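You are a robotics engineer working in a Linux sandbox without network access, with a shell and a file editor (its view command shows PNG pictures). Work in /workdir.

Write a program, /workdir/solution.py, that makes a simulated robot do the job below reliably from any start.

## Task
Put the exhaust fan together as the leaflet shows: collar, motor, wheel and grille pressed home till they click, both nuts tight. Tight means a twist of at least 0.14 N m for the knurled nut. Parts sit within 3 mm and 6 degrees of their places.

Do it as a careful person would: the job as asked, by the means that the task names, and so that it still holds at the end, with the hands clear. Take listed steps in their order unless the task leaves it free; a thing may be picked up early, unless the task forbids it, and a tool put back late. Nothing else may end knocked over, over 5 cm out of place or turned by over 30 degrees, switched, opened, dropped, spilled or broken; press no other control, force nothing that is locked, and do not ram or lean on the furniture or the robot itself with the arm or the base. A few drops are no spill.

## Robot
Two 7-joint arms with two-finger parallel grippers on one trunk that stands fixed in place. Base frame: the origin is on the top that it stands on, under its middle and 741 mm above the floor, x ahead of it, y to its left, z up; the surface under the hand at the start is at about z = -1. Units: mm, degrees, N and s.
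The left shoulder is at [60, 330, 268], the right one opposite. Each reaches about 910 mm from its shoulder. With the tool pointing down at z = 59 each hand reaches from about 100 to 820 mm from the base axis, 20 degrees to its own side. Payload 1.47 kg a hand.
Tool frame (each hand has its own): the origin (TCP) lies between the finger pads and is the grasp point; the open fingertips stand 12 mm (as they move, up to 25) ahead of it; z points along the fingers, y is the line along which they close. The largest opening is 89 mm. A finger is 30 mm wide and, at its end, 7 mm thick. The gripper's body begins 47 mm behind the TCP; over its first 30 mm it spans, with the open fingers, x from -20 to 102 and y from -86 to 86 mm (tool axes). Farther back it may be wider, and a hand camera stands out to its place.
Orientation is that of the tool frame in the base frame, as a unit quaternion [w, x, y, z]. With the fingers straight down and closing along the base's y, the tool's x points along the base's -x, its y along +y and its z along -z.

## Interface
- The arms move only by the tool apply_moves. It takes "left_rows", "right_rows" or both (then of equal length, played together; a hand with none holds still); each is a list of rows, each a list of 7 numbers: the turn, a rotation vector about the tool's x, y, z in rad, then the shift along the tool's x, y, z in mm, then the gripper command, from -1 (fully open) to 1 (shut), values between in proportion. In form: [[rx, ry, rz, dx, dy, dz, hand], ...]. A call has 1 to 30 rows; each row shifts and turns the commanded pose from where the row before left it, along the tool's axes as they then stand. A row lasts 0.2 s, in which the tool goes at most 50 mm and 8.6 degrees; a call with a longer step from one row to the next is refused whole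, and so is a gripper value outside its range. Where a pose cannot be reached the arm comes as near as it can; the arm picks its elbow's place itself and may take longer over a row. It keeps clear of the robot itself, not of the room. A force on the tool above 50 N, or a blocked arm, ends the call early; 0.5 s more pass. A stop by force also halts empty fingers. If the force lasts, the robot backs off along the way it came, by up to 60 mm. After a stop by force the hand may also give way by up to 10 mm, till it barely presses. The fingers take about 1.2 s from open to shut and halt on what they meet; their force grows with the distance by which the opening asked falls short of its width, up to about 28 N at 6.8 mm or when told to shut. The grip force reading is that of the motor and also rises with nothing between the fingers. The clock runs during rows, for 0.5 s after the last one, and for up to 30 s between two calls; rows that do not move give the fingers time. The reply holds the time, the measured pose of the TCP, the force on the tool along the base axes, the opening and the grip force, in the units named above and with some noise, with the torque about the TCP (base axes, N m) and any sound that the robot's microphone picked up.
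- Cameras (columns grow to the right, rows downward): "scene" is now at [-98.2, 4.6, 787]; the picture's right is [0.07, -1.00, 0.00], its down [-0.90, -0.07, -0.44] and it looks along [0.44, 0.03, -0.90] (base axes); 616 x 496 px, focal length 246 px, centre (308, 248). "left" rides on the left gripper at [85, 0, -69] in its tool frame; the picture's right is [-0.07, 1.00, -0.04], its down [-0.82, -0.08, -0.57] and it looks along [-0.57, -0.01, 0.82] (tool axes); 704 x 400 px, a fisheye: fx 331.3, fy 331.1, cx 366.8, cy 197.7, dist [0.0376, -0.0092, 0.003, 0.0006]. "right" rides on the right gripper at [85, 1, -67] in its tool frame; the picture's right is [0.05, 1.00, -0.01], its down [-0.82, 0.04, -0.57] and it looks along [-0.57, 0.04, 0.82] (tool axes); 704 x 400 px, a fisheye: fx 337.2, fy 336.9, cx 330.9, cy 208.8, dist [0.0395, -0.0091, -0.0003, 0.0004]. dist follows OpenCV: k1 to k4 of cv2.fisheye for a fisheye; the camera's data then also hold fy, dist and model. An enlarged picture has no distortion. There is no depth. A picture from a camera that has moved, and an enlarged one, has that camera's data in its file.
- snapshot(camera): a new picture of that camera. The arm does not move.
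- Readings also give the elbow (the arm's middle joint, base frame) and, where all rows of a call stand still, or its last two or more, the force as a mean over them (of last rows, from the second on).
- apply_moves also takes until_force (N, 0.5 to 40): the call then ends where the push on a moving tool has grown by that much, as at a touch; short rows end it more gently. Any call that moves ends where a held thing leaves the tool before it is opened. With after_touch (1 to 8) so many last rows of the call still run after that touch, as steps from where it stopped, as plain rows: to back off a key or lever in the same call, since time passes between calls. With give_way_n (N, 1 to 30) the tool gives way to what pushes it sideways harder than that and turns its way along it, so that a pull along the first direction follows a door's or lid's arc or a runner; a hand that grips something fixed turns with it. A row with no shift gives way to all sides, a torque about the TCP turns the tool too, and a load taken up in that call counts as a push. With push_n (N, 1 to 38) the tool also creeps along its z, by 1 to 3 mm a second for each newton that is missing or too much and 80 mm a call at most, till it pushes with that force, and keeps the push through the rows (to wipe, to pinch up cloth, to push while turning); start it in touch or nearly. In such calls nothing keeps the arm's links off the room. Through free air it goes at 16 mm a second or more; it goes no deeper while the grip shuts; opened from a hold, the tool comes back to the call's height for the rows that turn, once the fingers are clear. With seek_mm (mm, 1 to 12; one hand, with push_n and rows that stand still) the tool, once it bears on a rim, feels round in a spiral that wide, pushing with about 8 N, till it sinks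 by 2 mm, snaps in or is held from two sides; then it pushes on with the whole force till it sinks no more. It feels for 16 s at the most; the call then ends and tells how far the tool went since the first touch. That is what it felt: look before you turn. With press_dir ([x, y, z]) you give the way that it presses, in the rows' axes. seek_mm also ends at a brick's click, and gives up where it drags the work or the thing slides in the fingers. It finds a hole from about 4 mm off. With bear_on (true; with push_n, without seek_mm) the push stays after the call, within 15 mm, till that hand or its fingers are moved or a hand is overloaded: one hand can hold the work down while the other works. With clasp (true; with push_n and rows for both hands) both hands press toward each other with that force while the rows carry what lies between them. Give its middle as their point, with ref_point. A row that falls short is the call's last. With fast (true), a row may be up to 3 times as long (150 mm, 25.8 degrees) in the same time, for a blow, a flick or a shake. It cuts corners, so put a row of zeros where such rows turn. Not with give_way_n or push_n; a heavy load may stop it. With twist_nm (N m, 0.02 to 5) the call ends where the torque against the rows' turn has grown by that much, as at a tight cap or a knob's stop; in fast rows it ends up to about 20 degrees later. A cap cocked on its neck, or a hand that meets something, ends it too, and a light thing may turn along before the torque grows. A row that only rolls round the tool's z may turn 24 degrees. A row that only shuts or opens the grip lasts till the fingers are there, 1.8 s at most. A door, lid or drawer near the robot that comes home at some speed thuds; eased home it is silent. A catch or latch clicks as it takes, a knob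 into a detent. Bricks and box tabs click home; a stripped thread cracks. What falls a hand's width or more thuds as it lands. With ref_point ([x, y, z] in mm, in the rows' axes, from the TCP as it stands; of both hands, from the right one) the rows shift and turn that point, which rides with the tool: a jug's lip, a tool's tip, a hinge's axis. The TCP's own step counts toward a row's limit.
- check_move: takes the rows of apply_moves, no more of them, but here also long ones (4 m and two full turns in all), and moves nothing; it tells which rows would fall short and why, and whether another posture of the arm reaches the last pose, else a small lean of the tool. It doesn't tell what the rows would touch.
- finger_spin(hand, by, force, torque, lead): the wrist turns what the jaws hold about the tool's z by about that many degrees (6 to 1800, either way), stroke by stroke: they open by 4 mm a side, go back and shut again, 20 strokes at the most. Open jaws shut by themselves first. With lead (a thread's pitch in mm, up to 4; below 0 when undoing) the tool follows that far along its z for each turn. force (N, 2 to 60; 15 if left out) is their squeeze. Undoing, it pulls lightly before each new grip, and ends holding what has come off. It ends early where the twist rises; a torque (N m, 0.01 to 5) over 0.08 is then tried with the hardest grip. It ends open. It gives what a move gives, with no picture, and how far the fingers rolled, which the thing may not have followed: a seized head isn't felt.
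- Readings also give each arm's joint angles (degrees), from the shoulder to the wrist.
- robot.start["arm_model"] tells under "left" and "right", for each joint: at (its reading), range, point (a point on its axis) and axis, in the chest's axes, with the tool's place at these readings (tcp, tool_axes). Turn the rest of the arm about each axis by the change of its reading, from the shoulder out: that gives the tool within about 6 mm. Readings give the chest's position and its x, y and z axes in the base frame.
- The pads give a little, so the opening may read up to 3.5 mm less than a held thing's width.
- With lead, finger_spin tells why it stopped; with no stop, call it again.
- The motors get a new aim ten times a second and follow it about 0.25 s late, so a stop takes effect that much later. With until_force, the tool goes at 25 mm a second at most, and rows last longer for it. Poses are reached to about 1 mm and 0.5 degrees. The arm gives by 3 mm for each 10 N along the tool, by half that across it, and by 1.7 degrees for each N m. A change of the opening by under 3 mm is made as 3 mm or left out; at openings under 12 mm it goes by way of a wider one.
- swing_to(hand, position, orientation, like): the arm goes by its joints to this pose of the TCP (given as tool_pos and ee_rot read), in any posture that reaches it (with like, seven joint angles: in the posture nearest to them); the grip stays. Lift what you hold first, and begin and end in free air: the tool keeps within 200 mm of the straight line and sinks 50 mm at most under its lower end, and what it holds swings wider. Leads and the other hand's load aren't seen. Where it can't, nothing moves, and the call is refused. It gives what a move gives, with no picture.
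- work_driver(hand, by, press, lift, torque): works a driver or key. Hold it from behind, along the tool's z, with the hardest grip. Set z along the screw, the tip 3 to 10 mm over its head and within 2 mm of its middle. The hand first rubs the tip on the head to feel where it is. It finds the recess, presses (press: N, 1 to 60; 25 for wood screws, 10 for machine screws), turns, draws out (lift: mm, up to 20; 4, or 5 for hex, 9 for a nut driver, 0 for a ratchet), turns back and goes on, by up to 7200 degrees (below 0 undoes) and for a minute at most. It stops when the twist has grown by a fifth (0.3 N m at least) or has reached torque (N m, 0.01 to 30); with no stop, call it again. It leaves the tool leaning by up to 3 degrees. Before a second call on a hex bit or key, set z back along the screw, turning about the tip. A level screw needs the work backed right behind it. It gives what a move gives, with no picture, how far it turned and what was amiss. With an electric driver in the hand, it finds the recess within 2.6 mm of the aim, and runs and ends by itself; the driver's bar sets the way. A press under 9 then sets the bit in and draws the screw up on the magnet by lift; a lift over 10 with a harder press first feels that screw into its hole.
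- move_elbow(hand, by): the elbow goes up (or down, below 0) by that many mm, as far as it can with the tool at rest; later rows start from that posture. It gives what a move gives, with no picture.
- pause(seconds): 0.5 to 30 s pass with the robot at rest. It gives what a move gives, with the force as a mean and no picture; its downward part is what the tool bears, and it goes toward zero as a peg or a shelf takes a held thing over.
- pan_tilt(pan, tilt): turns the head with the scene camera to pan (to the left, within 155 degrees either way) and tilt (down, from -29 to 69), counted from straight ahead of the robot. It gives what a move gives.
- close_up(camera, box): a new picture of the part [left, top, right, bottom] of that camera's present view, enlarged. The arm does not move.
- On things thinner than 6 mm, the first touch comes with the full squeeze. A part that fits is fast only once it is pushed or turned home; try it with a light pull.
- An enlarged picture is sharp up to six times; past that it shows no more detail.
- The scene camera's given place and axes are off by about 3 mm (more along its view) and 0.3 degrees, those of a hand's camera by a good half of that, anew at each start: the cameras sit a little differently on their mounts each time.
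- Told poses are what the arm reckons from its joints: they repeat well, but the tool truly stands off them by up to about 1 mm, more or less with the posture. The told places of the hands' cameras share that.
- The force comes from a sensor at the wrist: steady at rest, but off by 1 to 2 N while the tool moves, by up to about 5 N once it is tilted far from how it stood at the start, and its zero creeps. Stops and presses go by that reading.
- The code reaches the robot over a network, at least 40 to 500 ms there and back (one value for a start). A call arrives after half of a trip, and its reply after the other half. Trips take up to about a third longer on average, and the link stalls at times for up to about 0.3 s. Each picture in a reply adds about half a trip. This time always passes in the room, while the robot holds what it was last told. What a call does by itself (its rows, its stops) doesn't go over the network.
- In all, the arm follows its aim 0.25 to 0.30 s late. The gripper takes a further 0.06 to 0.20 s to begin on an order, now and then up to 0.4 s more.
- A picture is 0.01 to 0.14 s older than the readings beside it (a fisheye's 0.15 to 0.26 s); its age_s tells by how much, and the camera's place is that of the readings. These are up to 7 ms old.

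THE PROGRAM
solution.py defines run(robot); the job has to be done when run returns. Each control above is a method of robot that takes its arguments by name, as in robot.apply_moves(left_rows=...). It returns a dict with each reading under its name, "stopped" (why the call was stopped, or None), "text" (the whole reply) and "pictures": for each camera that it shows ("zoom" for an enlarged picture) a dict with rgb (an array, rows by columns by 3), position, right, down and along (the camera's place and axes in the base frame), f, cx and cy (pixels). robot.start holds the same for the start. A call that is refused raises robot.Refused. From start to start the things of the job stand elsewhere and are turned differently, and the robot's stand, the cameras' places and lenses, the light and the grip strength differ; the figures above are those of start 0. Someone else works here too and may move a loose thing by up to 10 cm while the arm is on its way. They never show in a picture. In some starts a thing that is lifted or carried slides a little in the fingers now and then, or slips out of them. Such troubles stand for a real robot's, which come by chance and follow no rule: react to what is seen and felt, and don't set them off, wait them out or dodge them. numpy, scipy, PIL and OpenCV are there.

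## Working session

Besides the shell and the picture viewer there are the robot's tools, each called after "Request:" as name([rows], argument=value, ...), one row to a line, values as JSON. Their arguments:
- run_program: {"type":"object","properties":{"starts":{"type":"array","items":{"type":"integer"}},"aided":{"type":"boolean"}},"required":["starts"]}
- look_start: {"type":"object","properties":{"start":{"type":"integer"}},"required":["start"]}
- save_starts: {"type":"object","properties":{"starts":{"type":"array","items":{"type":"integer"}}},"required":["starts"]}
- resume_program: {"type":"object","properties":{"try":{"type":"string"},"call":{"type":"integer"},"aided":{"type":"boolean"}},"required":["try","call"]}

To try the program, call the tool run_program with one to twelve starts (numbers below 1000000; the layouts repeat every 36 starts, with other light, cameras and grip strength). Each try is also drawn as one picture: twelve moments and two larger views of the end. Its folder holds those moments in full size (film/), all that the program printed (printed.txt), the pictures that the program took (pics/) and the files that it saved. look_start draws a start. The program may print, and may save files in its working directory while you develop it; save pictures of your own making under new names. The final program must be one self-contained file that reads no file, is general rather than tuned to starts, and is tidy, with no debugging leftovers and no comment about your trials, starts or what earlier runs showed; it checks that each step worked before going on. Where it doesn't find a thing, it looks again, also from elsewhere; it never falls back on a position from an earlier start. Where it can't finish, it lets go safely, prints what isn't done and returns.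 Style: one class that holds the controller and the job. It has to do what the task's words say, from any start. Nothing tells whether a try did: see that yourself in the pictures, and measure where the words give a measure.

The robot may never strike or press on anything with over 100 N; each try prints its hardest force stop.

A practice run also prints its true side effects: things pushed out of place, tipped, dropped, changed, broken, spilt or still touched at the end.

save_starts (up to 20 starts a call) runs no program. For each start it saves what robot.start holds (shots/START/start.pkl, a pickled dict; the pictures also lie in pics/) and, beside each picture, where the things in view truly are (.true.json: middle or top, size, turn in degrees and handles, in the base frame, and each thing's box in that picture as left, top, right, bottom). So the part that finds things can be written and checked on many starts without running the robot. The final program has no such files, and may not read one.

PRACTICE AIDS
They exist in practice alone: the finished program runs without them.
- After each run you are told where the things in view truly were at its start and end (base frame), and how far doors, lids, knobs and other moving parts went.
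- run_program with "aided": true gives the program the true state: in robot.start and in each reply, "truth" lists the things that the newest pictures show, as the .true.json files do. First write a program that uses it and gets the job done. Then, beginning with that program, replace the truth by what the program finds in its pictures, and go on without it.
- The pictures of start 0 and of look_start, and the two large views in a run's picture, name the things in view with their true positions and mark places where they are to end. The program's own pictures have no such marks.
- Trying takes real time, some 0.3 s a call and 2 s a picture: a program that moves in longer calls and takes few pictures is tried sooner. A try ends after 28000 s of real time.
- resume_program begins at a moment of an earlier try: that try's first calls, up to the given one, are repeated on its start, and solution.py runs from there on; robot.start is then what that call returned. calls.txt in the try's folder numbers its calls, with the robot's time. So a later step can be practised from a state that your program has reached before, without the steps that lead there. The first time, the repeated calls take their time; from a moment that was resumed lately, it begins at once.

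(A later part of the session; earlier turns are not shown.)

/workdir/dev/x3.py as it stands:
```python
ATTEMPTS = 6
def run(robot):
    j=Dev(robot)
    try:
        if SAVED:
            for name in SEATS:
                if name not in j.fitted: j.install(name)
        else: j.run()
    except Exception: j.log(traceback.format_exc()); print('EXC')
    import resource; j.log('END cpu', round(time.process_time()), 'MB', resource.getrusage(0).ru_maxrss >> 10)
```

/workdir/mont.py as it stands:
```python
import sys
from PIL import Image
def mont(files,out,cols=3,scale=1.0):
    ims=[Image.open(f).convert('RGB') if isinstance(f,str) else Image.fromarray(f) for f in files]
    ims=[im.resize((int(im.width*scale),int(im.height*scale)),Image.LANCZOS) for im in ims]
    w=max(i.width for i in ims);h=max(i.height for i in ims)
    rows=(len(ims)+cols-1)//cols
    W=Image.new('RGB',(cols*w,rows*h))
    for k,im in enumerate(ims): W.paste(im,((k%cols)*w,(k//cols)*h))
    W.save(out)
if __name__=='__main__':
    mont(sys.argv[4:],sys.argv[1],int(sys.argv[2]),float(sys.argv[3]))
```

```bash
cd /workdir && ./build.sh dev/x3.py && sed -i 's/^ATTEMPTS = 6/ATTEMPTS = 10/' solution.py && sed -n 586,845p src/e_job.py
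```

```text
                self.trims[hand] = inverse(found.pose @ self.mounts[hand]) @ self.mounts[hand]

    # ------------------------------------------------------------ choosing how to take a part

    def comes_free(self, name, pose, lifted, *riders):
        """Whether the part, with those that ride on it, can go straight from one pose to the other."""
        skin, neighbours = self.shape(name).skin, self.obstacles(name, *riders) + self.stands()
        gaps = clearance(neighbours, np.linspace(apply(pose, skin), apply(lifted, skin), 8), enough=2.0)
        return gaps.min() > gaps[0] - 1.9

    def ways_to_take(self, name, pose):
        """The hands and holds that can take the part at that pose, from above or along the fingers; the easiest first."""
        ways, choices, rises = [], holds(name, pose), self.comes_free(name, pose, raised(pose))

        def works(hold, back):
            if back is raised:
                return rises and slides_off(hold, hold.pose[2, :3])
            return slides_off(hold, -hold.tool[:3, 2]) and self.comes_free(
                name, hold.pose, back(hold.pose @ hold.tool) @ inverse(hold.tool))

        for opening in dict.fromkeys(hold.opening for hold in choices):
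            limit = min((way.cost for way in ways), default=np.inf) + 5
            for hand in HANDS:
                group = [hold for hold in choices if hold.opening == opening and hold.cost < limit]
                for back in (raised, drawn_back):
                    costs = self.rate(hand, [hold.pose @ hold.tool for hold in group], opening, back, name)
                    costs = [cost if np.isfinite(cost) and works(hold, back) else np.inf for hold, cost in zip(group, costs)]
                    ways += [changed(hold, hand=hand, back=back, cost=hold.cost + cost)
                             for hold, cost in zip(group, costs) if np.isfinite(cost)]
                    group = [hold for hold, cost in zip(group, costs) if cost > 4]
        return sorted(ways, key=lambda way: way.cost)

    def best_place(self, way, poses, lift):
        """Of poses for the held part, the one that the hand reaches most easily from above."""
        costs = self.rate(way.hand, poses @ way.tool, min(way.width + 7, FULL_OPENING),
                          lambda tools: raised(tools, lift), way.name)
        while np.isfinite(costs.min()) and not slides_off(way, poses[np.argmin(costs), 2, :3]):
            costs[np.argmin(costs)] = np.inf
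        return SimpleNamespace(cost=costs.min(), pose=poses[np.argmin(costs)])

    def open_places(self, name):
        """The poses in the housing's frame at which the part counts as fitted."""
        return np.concatenate([shift(*place) @ likenesses(shape_of(name), 30)
                               for place in SEATS[name].places if place not in self.fitted.values()])

    def best_seat(self, way):
        """The part's easiest place for that hold, and how far above it the hand has to let go."""
        place, housing = SEATS[way.name], self.poses['housing']
        for height in np.arange(place.loose, max(place.entry - 25, place.loose + 1), 15):
            best = self.best_place(way, raised(housing @ self.open_places(way.name), height), place.clear - height)
            if np.isfinite(best.cost):
                break
        return SimpleNamespace(cost=1.5 * best.cost + height / 15, height=height,
                               pose=inverse(housing) @ raised(best.pose, -height))

    def direct_ways(self, ways, known):
        """The ways with the cost of fitting the part added; known keeps those costs by hand and kind of hold."""
        for way in ways:
            if (way.hand, way.kind) not in known:
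                known[way.hand, way.kind] = self.best_seat(way).cost
        return [changed(way, cost=way.cost + known[way.hand, way.kind]) for way in ways]

    def free_spots(self, name, hand):
        """Free places on the mat that this hand and the one nearest to the housing reach well, the best first."""
        radius, spots = shape_of(name).radius, self.mat_spots(20)
        spots = spots[self.inside_mat(spots) > 0.7 * radius + 20]
        room = clearance(self.obstacles(name) + self.stands(), spots[:, None], enough=300.0) - radius
        goal = self.poses.get('housing', self.poses[name])[:3, 3]
        shoulders = self.arms[hand].shoulder, min((arm.shoulder for arm in self.arms.values()), key=lambda s: norm(s - goal))
        costs = ((norm(spots - self.poses[name][:3, 3]) + norm(spots - goal)) / 700
                 + 6 * np.maximum(0, 1 - room / 80) ** 2 + 2 * np.maximum(0, 1 - self.inside_mat(spots) / 250) ** 2
                 + sum(weight * ((norm(spots[:, :2] - shoulder[:2]) - EASY_REACH) / 200) ** 4
                       for weight, shoulder in zip((1, 0.5), shoulders)))
        return spread_out(spots, np.where(room > 8, costs, np.inf), 100)

    def relay_way(self, name, ways, known):
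        """A way to take the part, with targets: poses on the mat from which it is easier to go on."""
        part, options = shape_of(name), []
        upright = part.rests[0] if name != 'flap' else None
        awkward = upright is not None and not any(can_rest(way, upright) for way in ways)
        for rank, hand, rest in itertools.product(range(5), HANDS, part.rests[name == 'flap':]):
            if rank > 1 and cheapest(options) or options and cheapest(options).cost < 3 + 3 * rank:
                break
            gain = lean(self.poses[name][:3, 2]) - lean(rest[:3, 2])
            suited = {way.kind: way for way in ways[::-1] if way.hand == hand and can_rest(way, rest)}
            spot = next(itertools.islice(self.free_spots(name, hand), rank, None), None) if suited else None
            if spot is None or lean(rest[:3, 2]) > 100:
                continue
            twins = likenesses(part, 30) if rest is upright else np.eye(4)[None]
            for yaw in range(0, 360 // len(twins), 30):
                targets = shift(*spot) @ turn('z', yaw) @ rest @ twins
                option = cheapest(changed(way, targets=targets, cost=way.cost + self.best_place(way, targets, 70).cost)
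                                  for way in sorted(suited.values(), key=lambda way: way.cost)[:5])
                if option:
                    onward = self.ways_to_take(name, targets[0])
                    righting = [changed(way, cost=way.cost + (10 if can_rest(way, upright) else 25)) for way in onward
                                if awkward and rest is not upright and (gain > 60 or can_rest(way, upright))]
                    if then := cheapest(self.direct_ways(onward, known) + righting):
                        options.append(changed(option, cost=option.cost + then.cost))
        return cheapest(options)

    def plan(self, name):
        """How to take the part, with targets where it first has to be put down; None if there is no way."""
        place = apply(self.seating(name).pose, shape_of(name).points)
        around = [body for body in self.obstacles(name) + self.stands() if body[1] is not self.poses['housing']]
        if clearance(around, place[None])[0] < 5:
            return None
        ways, known = self.ways_to_take(name, self.poses[name]), {}
        direct = cheapest(changed(way, targets=None) for way in self.direct_ways(ways, known))
        if direct and direct.cost < ways[0].cost + 6:
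            return direct
        relay = self.relay_way(name, ways, known)
        return relay if not direct or relay and relay.cost + 3 < direct.cost else direct

    def would_help(self, thing, pose, choose):
        """Whether choose() would find a way with the thing at that pose."""
        before, self.poses[thing], way = self.poses[thing], pose, None
        with contextlib.suppress(RuntimeError):
            way = choose()
        self.poses[thing] = before
        return way is not None

    # ------------------------------------------------------------ handling parts

    def approach(self, hand, name, *poses):
        """Takes the fingers to a thing; a pose that they do not get to is shunned from then on."""
        if self.move(hand, *poses, until_force=6) > 3:
            self.misses.append((hand, poses[-1]))
            raise RuntimeError(f'the fingers did not get to the {name}')

    def pick(self, way):
        name, hand = way.name, way.hand
        self.poses[name] = way.pose
        self.travel(hand, way.back(way.pose @ way.tool), then=way.pose @ way.tool, opening=way.opening)
        view = self.look(hand, name, margin=45)
        beside = [(shift(*12 * turn('z', angle)[:3, 0]) @ way.pose, flat(5, 4)) for angle in range(0, 360, 60)]
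        self.measure(name, view, (way.pose, flat(5, 4)), (way.pose, flat(12, 10)), *beside,
                     (way.pose, (5, 5, 4, 4, 4, 4)), enough=0.8)
        self.poses[name] = self.right_way_round(name, self.poses[name], [view])
        if apart(way.pose, self.poses[name])[1] > 45:
            raise RuntimeError(f'the {name} lies another way round')
        tool = self.poses[name] @ way.tool
        self.approach(hand, name, way.back(tool, 55), tool)
        if not holding(self.grip(hand, 0), way) or self.width(hand) > way.width + 2.5:
            self.misses.append((hand, tool))
            self.grip(hand, way.opening)
            self.lose(name, 'was not between the fingers')
        self.load, self.heard = changed(way, tries=0), ''
        self.move(hand, way.back(tool), stride=10)

    def let_go(self, opening):
        hand, self.load = self.load.hand, None
        self.grip(hand, opening)
        self.move(hand, raised(self.tool(hand), 80), stride=12)

    def put_down(self, poses):
        """Sets the held part on the mat, at whichever of the poses is easiest."""
        name, hand, best = self.load.name, self.load.hand, self.best_place(self.load, poses, 70)
        if not np.isfinite(best.cost):
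            return False
        self.travel(hand, raised(best.pose @ self.load.tool, 50), then=best.pose @ self.load.tool)
        with contextlib.suppress(RuntimeError):
            self.measure_load()
        if self.load:
            down = best.pose @ self.load.tool
            self.move(hand, raised(down, 35), raised(down, -6), stride=4, until_force=3)
            self.let_go(self.load.opening)
            self.poses[name] = best.pose
        return True

    def set_aside(self):
        """Frees the hand by putting its part down anywhere, in any way that it can lie."""
        name, hand = self.load.name, self.load.hand
        rests = [rest for rest in shape_of(name).rests if can_rest(self.load, rest)] or shape_of(name).rests
        for spot in itertools.islice(self.free_spots(name, hand), 8):
            if self.put_down(np.array([shift(*spot) @ turn('z', yaw) @ rest for rest in rests for yaw in range(0, 360, 30)])):
                return
        raise RuntimeError(f'there is no room to put the {name} down')

    def pusher(self, wall):
        """The hand and tool for pushing the housing away from a wall, whose frame has x outward.

        The fingers bear on that wall, or else on the plate's handle or the inside of the wall opposite.
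        """
        spots = shift(122, 0, 82), shift(42, 0, 105) if 'plate' in self.fitted else shift(-50, 0, 86)
        return self.best_hand([wall @ spot @ turn('y', tilt) @ turn('z', yaw) @ turn('y', 180 + pitch) @ shift(z=-fingertip(0))
                               for spot in spots for tilt in (0, -15) for yaw in (90, 270) for pitch in (0, -30, 30)], 0)

    def shove_housing(self, wall, distance):
        """Pushes the housing along the mat with the shut fingers."""
        best = self.pusher(wall)
        self.travel(best.hand, raised(best.tool), then=best.tool, opening=0)
        self.approach(best.hand, 'housing', best.tool)
        self.move(best.hand, shift(*-(distance + 16) * wall[:3, 0]) @ best.tool, until_force=20)
        self.move(best.hand, *(shift(*12 * wall[:3, 0] + up * UP) @ self.tool(best.hand) for up in (0, 80)))
        self.forget('housing')
        self.survey('housing')
        self.visit_housing()

    def nudge(self, name):
        """Drags the part with the shut fingertips toward where it has more room and is easier to reach."""
        part, pose = shape_of(name), self.poses[name]
        skin, steps = apply(pose, part.skin), np.array([40 * turn('z', angle)[:3, 0] for angle in range(0, 360, 30)])
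        goals = apply(pose, part.middle) + steps
        room = clearance(self.obstacles(name) + self.stands(), skin + steps[:, None])
        stretch = np.min([np.abs(norm((goals - arm.shoulder)[:, :2]) - EASY_REACH) for arm in self.arms.values()], 0)
        step = steps[np.argmax(np.minimum(room, self.inside_mat(goals)) - 0.5 * stretch)]
        tops = itertools.islice(spread_out(skin, -skin[:, 2].round(), 0.5 * part.radius), 12)
        best = self.best_hand(np.concatenate([shift(*top + 6 * UP) @ TOUCHES[::3] for top in tops]), 0)
        self.travel(best.hand, raised(best.tool), then=best.tool, opening=0)
        self.approach(best.hand, name, raised(best.tool, 10))
        self.move(best.hand, raised(best.tool, -20), stride=3, until_force=3)
        down = raised(self.tool(best.hand), -2)
        self.move(best.hand, down, shift(*step) @ down, until_force=15)
        self.move(best.hand, raised(self.tool(best.hand), 90), stride=12)

    def make_room(self, name, choose):
        """Moves a loose part, the housing or else the part itself, so that choose() finds a way to go on with it."""
        housing, places = self.poses['housing'], np.array([self.poses[name], self.seating(name).pose])[:, :3, 3]
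        for thing in [thing for thing in SEATS if thing in self.poses and thing not in (name, 'flap')]:
            if norm(places - self.poses[thing][:3, 3]).min() < 220 and self.would_help(thing, shift(z=-1000), choose):
                for way in self.ways_to_take(thing, self.poses[thing])[:1]:
                    self.pick(way)
                    return self.set_aside()
        within, guided = inverse(housing) @ self.poses[name], self.seating(name).guided
        outside = np.abs(apply(within, shape_of(name).middle)[:2]).max() > 95
        for distance, side in itertools.product((45, 90), range(0, 360, 90)) if guided or outside else ():
            wall = housing @ turn('z', side)
            shoved = shift(*-distance * wall[:3, 0]) @ housing
            if (self.inside_mat(shoved[:3, 3]) > 140 and self.comes_free('housing', housing, shoved, *[name] * guided)
                    and self.would_help('housing', housing, functools.partial(self.pusher, wall))
                    and self.would_help('housing', shoved, choose)):
                self.shove_housing(wall, distance)
                if guided:
                    self.poses[name] = self.poses['housing'] @ within
                return None
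        del self.misses[:len(self.misses) // 2]
        if name in self.last_seen and not guided:
            with contextlib.suppress(RuntimeError):
                self.nudge(name)
        return self.lose(name, 'lay where no hand could get at it')

    def fetch(self, name):
        """Gets the part into a hand that can fit it."""
        for _ in range(5):
            if way := self.plan(name):
                self.note('PLAN', name, way.hand, way.width, way.kind, round(way.cost, 1), way.targets is not None)
                self.pick(way)
                if way.targets is None:
                    return
                if not self.put_down(way.targets):
                    self.set_aside()
            else:
                self.make_room(name, lambda: self.plan(name))
            if name not in self.poses:
                break
        raise RuntimeError(f'the {name} is not in hand')

    def insert(self, name):
        """Lowers the held part into its guide and lets go of it; where it meets the rim, it tries a little aside."""
```

Request:
run_program(starts=[194,201])

```text
start 194: the simulator could not run this start; take another

start 201: the simulator could not run this start; take another
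```

```bash
cd /workdir; python3 -m py_compile solution.py && echo compiles; tail -12 solution.py; ls -d runs/06*; ls runs/061* 2>/dev/null | head; df -h /workdir /tmp | cat; free -m; du -sh runs
```

```text
compiles
            self.log('  ', kind, *a)
            if kind == 'TROUBLE': self.log('   cpu', round(time.process_time()))
ATTEMPTS = 10
def run(robot):
    j=Dev(robot)
    try:
        if SAVED:
            for name in SEATS:
                if name not in j.fitted: j.install(name)
        else: j.run()
    except Exception: j.log(traceback.format_exc()); print('EXC')
    import resource; j.log('END cpu', round(time.process_time()), 'MB', resource.getrusage(0).ru_maxrss >> 10)
runs/060_start192
runs/060_start193
runs/060_start194
runs/060_start195
runs/060_start196
runs/060_start197
runs/060_start198
runs/060_start199
runs/060_start200
runs/060_start201
runs/060_start202
runs/060_start203
Filesystem      Size  Used Avail Use% Mounted on
/dev/vda        252G   22G   60G  27% /
/dev/vda        252G   22G   60G  27% /
               total        used        free      shared  buff/cache   available
Mem:            3984         371        3591          13         266        3613
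Swap:              0           0           0
19G	runs
```

Request:
run_program(starts=[194,201])

```text
start 194: the program ran to its end; ended at 947 s after 619 calls; force stops 0; side effects: none; picture: runs/062_start194/film.png
truly, at the start (base frame, mm): fan housing middle [-306.0, 85.0, 51.0], turned -14.0 degrees; damper flap middle [-116.0, 548.0, 50.0], turned 104.0 degrees; inlet plate middle [-360.0, 549.0, 9.0], turned 18.0 degrees; duct collar middle [-8.0, 458.0, 32.0], turned 164.0 degrees; fan motor middle [17.0, 228.0, 26.0], turned 56.0 degrees; blower wheel middle [-114.0, -154.0, 21.0], turned 169.0 degrees; knurled nut middle [-158.0, 184.0, 6.0], turned 125.0 degrees; knurled nut middle [-108.0, 297.0, 6.0], turned -117.0 degrees; fan grille middle [-427.0, -161.0, 26.0], turned 12.0 degrees
truly, at the end (base frame, mm): fan housing middle [-302.0, 87.0, 51.0], turned -15.0 degrees; damper flap middle [-193.0, 58.0, 57.0], turned -14.0 degrees; inlet plate middle [-307.0, 88.0, 104.0], turned 166.0 degrees; duct collar middle [-181.0, 54.0, 51.0], turned -15.0 degrees; blower wheel middle [-306.0, 88.0, 59.0], turned -70.0 degrees; knurled nut middle [-158.0, 184.0, 6.0], turned 125.0 degrees; knurled nut middle [-108.0, 297.0, 6.0], turned -117.0 degrees; fan grille middle [-427.0, -161.0, 26.0], turned 12.0 degrees
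Trying again, as the flap cannot be fitted as it is held.
Trying again, as the flap cannot be fitted as it is held.
Trying again, as the motor was not between the fingers.
Trying again, as the housing is no longer where it was.
Trying again, as the housing was not found.
Trying again, as the housing was not found.
Trying again, as the housing was not found.
Trying again, as the housing was not found.
Trying again, as the housing was not found.
Trying again, as the housing was not found.
Trying again, as the housing was not found.
Trying again, as the housing was not found.
Trying again, as the housing was not found.
Stopped, as the plate could not be fitted. Not done: plate, nut 1, nut 2, grille.

start 201: the program ran to its end; ended at 1677 s after 543 calls; force stops 0; side effects: none; picture: runs/062_start201/film.png
truly, at the start (base frame, mm): fan housing middle [239.0, -138.0, 51.0], turned -166.0 degrees; damper flap middle [199.0, -523.0, 50.0], turned -105.0 degrees; inlet plate middle [442.0, -395.0, 9.0], turned -83.0 degrees; duct collar middle [413.0, -103.0, 32.0], turned -147.0 degrees; fan motor middle [118.0, -25.0, 26.0], turned 25.0 degrees; blower wheel middle [114.0, 153.0, 21.0], turned 147.0 degrees; knurled nut middle [92.0, -173.0, 6.0], turned 23.0 degrees; knurled nut middle [208.0, -405.0, 6.0], turned 151.0 degrees; fan grille middle [355.0, 139.0, 26.0], turned -81.0 degrees; leaflet middle [624.0, -94.0, 130.0], turned -83.0 degrees; slotted block middle [199.0, -524.0, 16.0], turned -105.0 degrees
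truly, at the end (base frame, mm): fan housing middle [292.0, -123.0, 51.0], turned -167.0 degrees; damper flap middle [183.0, -148.0, 57.0], turned 13.0 degrees; inlet plate middle [297.0, -122.0, 104.0], turned 13.0 degrees; duct collar middle [170.0, -151.0, 51.0], turned -167.0 degrees; fan motor middle [296.0, -122.0, 30.0], turned -163.0 degrees; blower wheel middle [296.0, -122.0, 59.0], turned -45.0 degrees; knurled nut middle [219.0, -140.0, 103.0], turned -151.0 degrees; fan grille middle [296.0, -122.0, 115.0], turned -167.0 degrees
Trying again, as the collar lay where no hand could get at it.
Trying again, as the collar lay where no hand could get at it.
Trying again, as the collar slipped out of the fingers.
Trying again, as the wheel slipped out of the fingers.
Trying again, as the grille slipped out of the fingers.
Trying again, as the grille slipped out of the fingers.
The fan is assembled.
```

```bash
cd /workdir && ./lg 062_start194 3000 | grep -v cpu | grep "measure housing\|TROUBLE\|state\|PLAN" | cut -c1-170 | head -60; echo; ./lg 062_start194 3000 | grep -v cpu | awk '/plate_0/,/plate_3/' | cut -c1-170 | tail -55
```

```text
== state 8 collar_0
 measure housing 0.78/1.00 [-306.62 84.44 1.09] d [ 4.19 -1.33 6.09 -0.07 0.02 -0.1 ] o001_housing.jpg
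 PLAN collar left 77.8 (33, np.int64(0)) 9.9 True
 PLAN collar left 7.6 (6, np.int64(0)) 1.8 False
 measure housing 0.80/0.52 [-313.11 82.86 0.9 ] d [-5.93 -3.07 -0.2 0.01 -0.01 -0.06] o006_housing.jpg
 measure housing 0.82/0.60 [-313.22 82.98 1.43] d [-0.14 0.09 0.54 0.02 -0.01 0.04] o008_housing.jpg
 measure housing 0.83/0.58 [-313.18 82.89 1.11] d [ 0.06 -0.08 -0.33 0. -0.01 -0.01] o010_housing.jpg
 measure housing 0.82/0.58 [-313.21 82.66 1.18] d [ 0.02 -0.23 0.08 0. -0.01 -0.02] o011_housing.jpg
== state 95 flap_0
 PLAN flap left 31.6 (24, np.int64(0)) 5.0 False
 TROUBLE the flap cannot be fitted as it is held
== state 114 flap_1
 TROUBLE the flap cannot be fitted as it is held
== state 126 flap_2
 measure housing 0.78/0.91 [-306.42 84.58 1.07] d [ 2.76 -1.25 -0.09 -0.03 0.04 -0.07] o015_housing.jpg
 PLAN flap left 31.6 (30, np.int64(4)) 16.5 True
 PLAN flap left 31.6 (22, np.int64(8)) 12.2 False
 measure housing 0.78/0.50 [-315.11 89.8 -1.73] d [-9.68 3.02 -2.81 -0. -0. -0.21] o020_housing.jpg
 measure housing 0.78/0.45 [-314.83 89.8 -1.86] d [ 0.27 0.06 -0.13 -0.01 -0.01 -0.01] o022_housing.jpg
== state 181 motor_0
 PLAN motor left 8 (5, np.int64(0)) 3.1 True
 TROUBLE the motor was not between the fingers
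== state 201 motor_1
 PLAN motor left 8 (5, np.int64(0)) 3.4 True
 PLAN motor left 8 (8, np.int64(0)) 1.0 False
 measure housing 0.77/0.59 [-313.31 89.26 1.67] d [ 1.6 -0.17 3.53 0.01 -0.01 0.14] o029_housing.jpg
 measure housing 0.76/0.59 [-313.01 89.18 1.59] d [ 0.31 0. -0.08 -0. -0.02 0.05] o031_housing.jpg
 measure housing 0.78/0.65 [-313.79 89.11 0.91] d [-0.75 -0.25 -0.68 0.01 -0.03 -0.03] o033_housing.jpg
 measure housing 0.78/0.54 [-313.93 89.49 0.71] d [-0.22 0.34 -0.21 0.01 -0.01 0.05] o034_housing.jpg
== state 265 wheel_0
 PLAN wheel right 24 (4, np.int64(0)) 2.0 False
 measure housing 0.67/0.74 [-309.93 86.13 -2.3 ] d [ 4.68 -2.32 -3.01 -0.04 -0.01 -0.07] o038_housing.jpg
 measure housing 0.70/0.78 [-309.81 85.99 -2.38] d [ 0.15 -0.1 -0.08 -0. 0. -0.01] o040_housing.jpg
 measure housing 0.76/0.79 [-309.84 85.62 -2.12] d [ 0.06 -0.37 0.26 0.02 0.01 0.01] o042_housing.jpg
 measure housing 0.74/0.78 [-309.95 85.7 -2.16] d [-0.13 0.05 -0.04 0.02 0.01 0.02] o043_housing.jpg
== state 318 plate_0
 PLAN plate left 13.4 (6, np.int64(0)) 0.5 False
 measure housing 0.61/0.21 [-309.98 86.7 -0.12] d [-0.26 0.96 2.04 -0.01 -0.01 -0.86] o054_housing.jpg
 measure housing 0.62/0.14 [-310.15 87.03 0.11] d [-0.25 0.28 0.24 -0. -0. 0.51] o056_housing.jpg
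 measure housing 0.42/0.46 [-311.18 89.5 3.6 ] d [-1.6 2.14 3.49 0.02 0.02 -0.33] o057_housing.jpg
 TROUBLE the housing is no longer where it was
== state 413 plate_1
 TROUBLE the housing was not found
== state 438 plate_2
 TROUBLE the housing was not found
== state 460 plate_3
 TROUBLE the housing was not found
== state 482 plate_4
 TROUBLE the housing was not found
== state 504 plate_5
 TROUBLE the housing was not found
== state 526 plate_6
 TROUBLE the housing was not found
== state 548 plate_7
 TROUBLE the housing was not found
== state 570 plate_8
 TROUBLE the housing was not found
== state 592 plate_9
 TROUBLE the housing was not found

 left [-0.99 -0.31 10.62 0.2 1.34 0.16]
 load plate 0.76/0.74 [-307.25 86.5 110.18] d [-0.01 0.08 0.31 0.2 0.68 0.05] o053_plate.jpg
389 660.1 apply l [-307.8,82.7,141.9] F[-0.1,-0.5,-2.2] w14.0/28.0 {'until_force': 3.5} TOUCH
390 661.9 apply l [-307.8,83.0,129.9] F[1.7,0.77,2.37] w14.0/28.0 {'push_n': 8, 'give_way_n': 2}
391 663.7 apply l [-307.5,83.1,129.9] F[0.42,0.54,5.42] w14.0/27.6 {'push_n': 8, 'give_way_n': 2}
 left [-0.58 1.27 3.6 -0.17 -0. -0.37]
 RAISED in swing_to swing_to was refused: it found no way there; nothing moved 667.3 [-305.7 82.7 207.2] None
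 RAISED in swing_to swing_to was refused: it found no way there; nothing moved 668.7 [-279.2 81.7 227.4] None
 RAISED in swing_to swing_to was refused: it found no way there; nothing moved 669.8 [-266.1 77.8 232.9] None
 measure housing 0.61/0.21 [-309.98 86.7 -0.12] d [-0.26 0.96 2.04 -0.01 -0.01 -0.86] o054_housing.jpg
 measure plate 0.80/0.91 [-311.43 87.3 96.81] d [ 2.37 -2.34 0.36 0.12 -0.05 -0.09] o055_plate.jpg
 measure housing 0.62/0.14 [-310.15 87.03 0.11] d [-0.25 0.28 0.24 -0. -0. 0.51] o056_housing.jpg
406 684.5 apply l [-310.9,87.7,140.2] F[-0.3,-0.5,0.3] w0.0/22.7 uf5 TOUCH
407 686.4 apply l [-311.2,87.6,140.1] F[1.27,0.75,7.48] w0.0/22.3 {'push_n': 8, 'give_way_n': 2}
 RAISED in swing_to swing_to was refused: it found no way there; nothing moved 688.6 [-308.5 88. 216.4] None
 RAISED in swing_to swing_to was refused: it found no way there; nothing moved 689.9 [-280.6 84.2 228.9] None
 measure housing 0.42/0.46 [-311.18 89.5 3.6 ] d [-1.6 2.14 3.49 0.02 0.02 -0.33] o057_housing.jpg
 TROUBLE the housing is no longer where it was
== state 413 plate_1
 search housing 0.06/0.80 [-31.07 582.96 0.11] d
 search housing 0.02/0.12 [135.87 612.98 0.11] d
 search housing 0.13/1.00 [-133.98 -355.49 0.11] d
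 search housing 0.03/0.14 [132.03 602.6 0.11] d
 search housing 0.17/0.96 [ 3.84 148.23 0.12] d
 search housing 0.18/0.90 [ 7.06 140.12 0.12] d
 search housing 0.18/0.90 [ 7.03 140.19 0.13] d
 search housing 0.14/1.00 [-412.14 714.54 0.11] d
 search housing 0.08/0.40 [-445.09 495.85 0.11] d
 search housing 0.08/0.40 [-444.85 495.17 0.11] d
 search housing 0.08/0.40 [-445.42 495.99 0.11] d
 search housing 0.08/0.36 [-444.79 494.72 0.11] d
 search housing 0.12/0.04 [-279. 684.82 0.11] d
 search housing 0.17/0.06 [-292.7 688.73 0.11] d
 search housing 0.50/0.23 [-482.2 -385.44 0.09] d
 search housing 0.30/0.06 [-633.62 -444.48 0.11] d
 TROUBLE the housing was not found
== state 438 plate_2
 search housing 0.06/0.80 [-31.01 582.99 0.11] d
 search housing 0.10/1.00 [-138.04 -351.78 0.11] d
 search housing 0.02/0.12 [135.88 613.27 0.11] d
 search housing 0.10/0.65 [ -2.18 702.23 0.1 ] d
 search housing 0.16/0.96 [ 3.94 147.85 0.12] d
 search housing 0.18/0.90 [ 7.12 140.16 0.12] d
 search housing 0.18/0.91 [ 4.09 140.17 0.13] d
 search housing 0.13/1.00 [-411.23 715.12 0.11] d
 search housing 0.09/0.41 [-445.37 497.86 0.11] d
 search housing 0.09/0.41 [-445.31 496.85 0.11] d
 search housing 0.09/0.40 [-447.63 496.96 0.11] d
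 search housing 0.08/0.37 [-445.02 496.64 0.11] d
 search housing 0.51/0.23 [-482.12 -385.33 0.09] d
 search housing 0.16/0.05 [-282.44 687.78 0.11] d
 search housing 0.30/0.06 [-634.54 -443.75 0.11] d
 search housing 0.23/0.05 [-296.63 685.5 0.11] d
 TROUBLE the housing was not found
== state 460 plate_3
```

```bash
cd /workdir && sed -n 527,586p src/e_job.py; sed -n 844,1075p src/e_job.py
```

```text
    def measure(self, name, view, *guesses, enough=0.7):
        """Learns the exact place of a thing from a hand's view."""
        found = best_fit(self.shape(name), guesses, [view], self.things(name), enough=enough)
        self.note('measure', name, found, view)
        if found.seen > 0.1 and found.score < 0.45:
            self.lose(name, 'is no longer where it was')
        if found.score >= 0.45:
            self.poses[name] = found.pose
            self.measured.add(name)

    def measure_housing(self, hand):
        """Learns the housing's exact place, and with it the table's height."""
        view, pose = self.look(hand, 'housing'), self.poses['housing']
        if 'housing' not in self.measured:
            pose = fit(self.shape('housing'), pose, [view], (6, 6, 3, SURE, SURE, 2)).pose
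            pose = self.right_way_round('housing', pose, [view])
        self.measure('housing', view, (pose, (2, 2, 1, SURE, SURE, 1)), (pose, (8, 8, 1, SURE, SURE, 4)))
        for name in set(self.poses) - self.measured:
            self.poses[name] = raised(self.poses[name], self.poses['housing'][2, 3] - self.table)
        self.table = self.poses['housing'][2, 3]

    def visit_housing(self):
        """Looks at the housing from over its outlet, which shows even when it is covered."""
        hand = self.visit(apply(self.poses['housing'], (60, 0, 110)))
        self.measure_housing(hand)
        return hand

    def measure_load(self):
        """Learns how the part sits in the fingers; it may have slid between them."""
        name, hand = self.load.name, self.load.hand
        view, pads = self.look(hand, name, margin=35), self.tool(hand) @ shift(z=fingertip(self.load.width) - 8)
        guesses = [(self.poses[name], (slide, 0.2, slide, 0.2, 1.3 * slide, 0.2)) for slide in (1.5, 5, 11)]
        found = best_fit(shape_of(name), guesses, [view], frame=pads, enough=1)
        self.note('load', name, found, view)
        if found.score < 0.4:
            raise RuntimeError(f'the {name} sits askew in the fingers')
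        self.poses[name], self.load.tool = found.pose, inverse(found.pose) @ self.tool(hand)

    def sees_arms(self):
        """Whether the head sees the white arms where they are, so that nothing is over them."""
        view = self.view('scene', self.lenses['scene'])
        pixels = project(view, np.concatenate([arm_balls(skeleton(arm, self.angles(hand)[None]))[0][0]
                                               for hand, arm in self.arms.items()]))
        return np.mean(sample(tones(view), pixels[None, in_frame(view, pixels)]).sum(-1) > 0.2) > 0.4

    def get_ready(self):
        """Raises the arms out of the way, and learns from their fingers how the hands' cameras sit."""
        if not self.sees_arms():
            raise RuntimeError('something lies between the head and the arms')
        for hand in HANDS:
            views = []
            for step in (lambda: self.move(hand, raised(self.tool(hand), 100)), lambda: self.swing(hand, self.homes[hand])):
                step()
                pixels = self.pixels(hand, apply(self.tool(hand), FINGER_OUTLINE.points))
                view = self.zoom(hand, pixels.min(0) - 35, pixels.max(0) + 35)
                views.append(changed(view, pose=self.mounts[hand], robot=[]))
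            found = fit(FINGER_OUTLINE, np.eye(4), views, (2.5, 2.5, 2.8, 0.15, 0.15, 0.15), frame=self.mounts[hand])
            self.note('trim', found.score, to_step(found.pose))
            if found.score > 0.5:
                self.trims[hand] = inverse(found.pose @ self.mounts[hand]) @ self.mounts[hand]
    def insert(self, name):
        """Lowers the held part into its guide and lets go of it; where it meets the rim, it tries a little aside."""
        hand, place = self.load.hand, SEATS[name]
        self.load.tries += 1
        chosen = self.best_seat(self.load)
        if not np.isfinite(chosen.cost):
            raise RuntimeError(f'the {name} cannot be fitted as it is held')

        def over(height, x=0.0, y=0.0):
            return self.poses['housing'] @ shift(x, y, height) @ chosen.pose @ self.load.tool

        def left():
            return self.tool(hand)[2, 3] - over(0)[2, 3]

        out = 4 * (name == 'collar')
        self.travel(hand, over(place.clear, out), then=over(chosen.height))
        self.measure_load()
        if name in COVERS:
            found = fit(self.shape('housing'), self.poses['housing'], [self.look('scene', 'housing', margin=5)],
                        flat(5, 1), self.things('housing'))
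            self.note('search', 'housing', found)
            if found.seen > 0.2 and found.score < 0.3:
                self.lose('housing', 'is no longer where it was')
        else:
            self.measure_housing(hand)
        if self.move(hand, over(place.clear, out), over(place.entry + 14, out), until_force=6) > 4:
            self.misses.append((hand, over(0)))
            raise RuntimeError(f'the {name} did not get down to its place')
        for aside in PROBES:
            self.measure_load()
            self.move(hand, over(place.entry + 9, *aside), stride=8)
            self.move(hand, *(over(place.entry + gap, *aside) for gap in (5, 3, 1.5, 0, -1.5, -3)),
                      over(chosen.height - 3, *aside), stride=3.5, until_force=3.5)
            before = np.inf
            while min(chosen.height + 2, place.entry - 6) < left() < before - 1.5:
                before = left()
                self.push_down(hand, 8)
            self.note('left', to_step(inverse(self.poses['housing'] @ chosen.pose) @ self.poses[name]))
            if left() < max(place.entry - 6, 0.5 * (place.entry + place.loose)):
                self.let_go(self.load.width + 7)
                return self.inspect(name, hand)
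            self.move(hand, raised(self.tool(hand), 10), stride=8)
        raise RuntimeError(f'the {name} did not go into its guide')

    def inspect(self, name, hand=None):
        """Looks how the part sits in the housing."""
        if name in COVERS:
            hand = self.visit_housing()
        else:
            hand = hand or self.visit((*self.poses[name][:2, 3], 80))
            self.measure_housing(hand)
        seating = self.seating(name)
        self.measure(name, self.look(hand, name, margin=35),
                     (raised(seating.pose, seating.height / 2), (0.4, 0.4, 2 + seating.height / 3, 0.5, 0.5, 0.5)),
                     (self.poses[name], (4, 4, 4, 4, 4, 3)))

    def seating(self, name, pose=None):
        """How the part stands to the nearest of its places: how high above it, and whether it is in its guide."""
        within = inverse(self.poses['housing']) @ (self.poses[name] if pose is None else pose)
        nearest = min(self.open_places(name), key=lambda place: sum(apart(place, within)))
        off = inverse(nearest) @ within
        turned = apart(nearest, within)[1] if shape_of(name).repeat else lean(off[:3, 2])
        highest = max(SEATS[name].entry - 1.5, SEATS[name].loose + 5)
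        return SimpleNamespace(place=tuple(nearest[:3, 3]), pose=self.poses['housing'] @ nearest, height=max(off[2, 3], 0),
                               near=norm(off[:2, 3]) < 20 and turned < 20,
                               guided=bool(norm(off[:2, 3]) < 4 and turned < 7 and -4 < off[2, 3] < highest))

    def best_hand(self, tools, opening, left_out=None):
        """The hand and the one of the tool poses that it reaches most easily from above, upright if it can."""
        tools, options = np.array(tools), []
        for hand in HANDS:
            costs = (self.rate(hand, tools, opening, raised, left_out) + lean(-tools[:, :3, 2].T) / 10
                     + [np.dot(apart(self.tool(hand), tool), (0.003, 0.005)) for tool in tools])
            options.append(SimpleNamespace(hand=hand, tool=tools[np.argmin(costs)], cost=costs.min()))
        if not cheapest(options):
            raise RuntimeError('no hand reaches the place')
        return cheapest(options)

    def hand_for(self, name, tools, opening, left_out=None):
        """The best hand and tool for work on a part in its guide; the tools are given in the housing's frame."""
        def choose():
            return self.best_hand(self.poses['housing'] @ np.array(tools), opening, left_out)

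        with contextlib.suppress(RuntimeError):
            return choose()
        self.make_room(name, choose)
        return choose()

    def press(self, name):
        """Presses the part home with the shut fingertips; tells how high above its place they felt it."""
        place, seating = SEATS[name], self.seating(name)
        top = raised(shift(*np.add(seating.place, place.top)), seating.height + 6)
        best = self.hand_for(name, top @ TOUCHES, 0)
        hand, home = best.hand, inverse(self.poses['housing']) @ raised(best.tool, -seating.height - 6)

        def over(height):
            return raised(self.poses['housing'] @ home, height)

        self.travel(hand, raised(best.tool), then=over(0), opening=0)
        if name != 'grille':
            self.measure_housing(hand)
        if (self.move(hand, over(seating.height + 40), over(seating.height + 10), until_force=6) > 3
                or self.move(hand, over(-4), stride=2.5, until_force=5) > seating.height + 11):
            self.misses.append((hand, best.tool))
            raise RuntimeError(f'the fingers did not get to the {name}')
        for force in (8, 13, 18, 24, 30, 34, 38):
            self.push_down(hand, force)
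            if 'snap' in self.heard or not place.clicks:
                break
        felt = self.tool(hand)[2, 3] - over(0)[2, 3]
        self.move(hand, over(felt + 80), stride=12)
        self.poses[name] = raised(self.seating(name).pose, felt)
        self.inspect(name, hand)
        return felt

    def tighten(self, name):
        """Screws down the nut that sits on its stud."""
        seating = self.seating(name)
        height = min(seating.height, SEATS[name].loose)
        best = self.hand_for(name, raised(shift(*seating.place), height) @ likenesses(shape_of(name), 30) @ NUT_GRIP,
                             NUT_OPENING, name)
        hand, home = best.hand, inverse(self.poses['housing']) @ raised(best.tool, -height)
        self.travel(hand, raised(best.tool), then=best.tool, opening=NUT_OPENING)
        self.measure_housing(hand)
        home, stopped = self.poses['housing'] @ home, None
        self.approach(hand, name, raised(home, 45), raised(home, height))
        for _ in range(8):
            if stopped := self.call('finger_spin', hand=hand, by=720, lead=NUT_PITCH, torque=NUT_TORQUE)['stopped']:
                break
            height = max(height - 2 * NUT_PITCH, 0)
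            self.move(hand, shift(*raised(home, height)[:3, 3] - self.tool(hand)[:3, 3]) @ self.tool(hand), until_force=6)
        self.grip(hand, NUT_OPENING)
        self.move(hand, raised(self.tool(hand), 80), stride=12)
        self.inspect(name, hand)
        if 'torque asked for' not in (stopped or ''):
            raise RuntimeError(f'the {name} did not come tight')

    def fasten(self, name):
        """Brings the part from its guide to its place, and checks that it is there."""
        if not self.seating(name).guided:
            raise RuntimeError(f'the {name} is not in its guide')
        if name.startswith('nut'):
            self.tighten(name)
        height = self.seating(name).height
        if SEATS[name].clicks or height > 1.5:
            height = self.press(name)
        self.note('REL', name, round(height, 1), to_step(inverse(self.seating(name).pose) @ self.poses[name]))
        if not self.seating(name).guided or height > 2.5:
            raise RuntimeError(f'the {name} is not down in its place')
        if SEATS[name].clicks and 'snap' not in self.heard:
            raise RuntimeError(f'the {name} has not clicked')
        self.fitted[name] = self.seating(name).place
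        del self.poses[name]

    def back_off(self):
        for hand in HANDS:
            if self.tool(hand)[2, 3] < 200:
                self.move(hand, raised(self.tool(hand), 70), until_force=15)

    def withdraw(self):
        """Puts down whatever is still held and takes both hands away."""
            self.back_off()
            if self.load:
                self.set_aside()
            if self.load:
                tool = self.tool(self.load.hand)
                self.move(self.load.hand, raised(tool, self.table - tool[2, 3]), until_force=3)
                self.let_go(self.load.opening)
        for hand in HANDS:
                self.park(hand)

    # ------------------------------------------------------------ the job

    def install(self, name):
        self.heard, self.misses = '', []
        for attempt in range(ATTEMPTS):
            try:
                if attempt:
                    self.back_off()
                if self.load and (self.load.tries != 1 or name in COVERS or 'housing' not in self.measured):
                    self.set_aside()
                    self.measured.discard('housing')
                self.dump(f'{name}_{attempt}')
                self.survey('housing', name)
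                if not self.load:
                    if 'housing' not in self.measured:
                        self.visit_housing()
                    if self.seating(name).near:
                        self.inspect(name)
                    if not self.seating(name).guided:
                        self.fetch(name)
                if self.load:
                    self.insert(name)
                return self.fasten(name)
            except Exception as trouble:
                print(f'Trying again, as {trouble}.')
                self.note('TROUBLE', trouble)
        raise RuntimeError(f'the {name} could not be fitted')

    def run(self):
        try:
            self.get_ready()
            for name in SEATS:
                self.install(name)
            print('The fan is assembled.')
        except Exception as trouble:
            print(f'Stopped, as {trouble}. Not done: {", ".join(name for name in SEATS if name not in self.fitted)}.')
        if len(self.mat):
            self.withdraw()
```

```bash
cd /workdir && ./lg 062_start194 3000 | grep "trim" ; python3 mont.py v/m.jpg 3 0.6 runs/062_start194/o00{1,6}_housing.jpg runs/062_start194/o020_housing.jpg runs/062_start194/o05{4,6,7}_housing.jpg
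```

```text
 trim 0.621779079917444 [ 0.28 -2.45 -2.33 0.08 0.02 -0.04]
 trim 0.8863702809756452 [-0.4 1.91 0.91 -0.03 0. 0. ]
```

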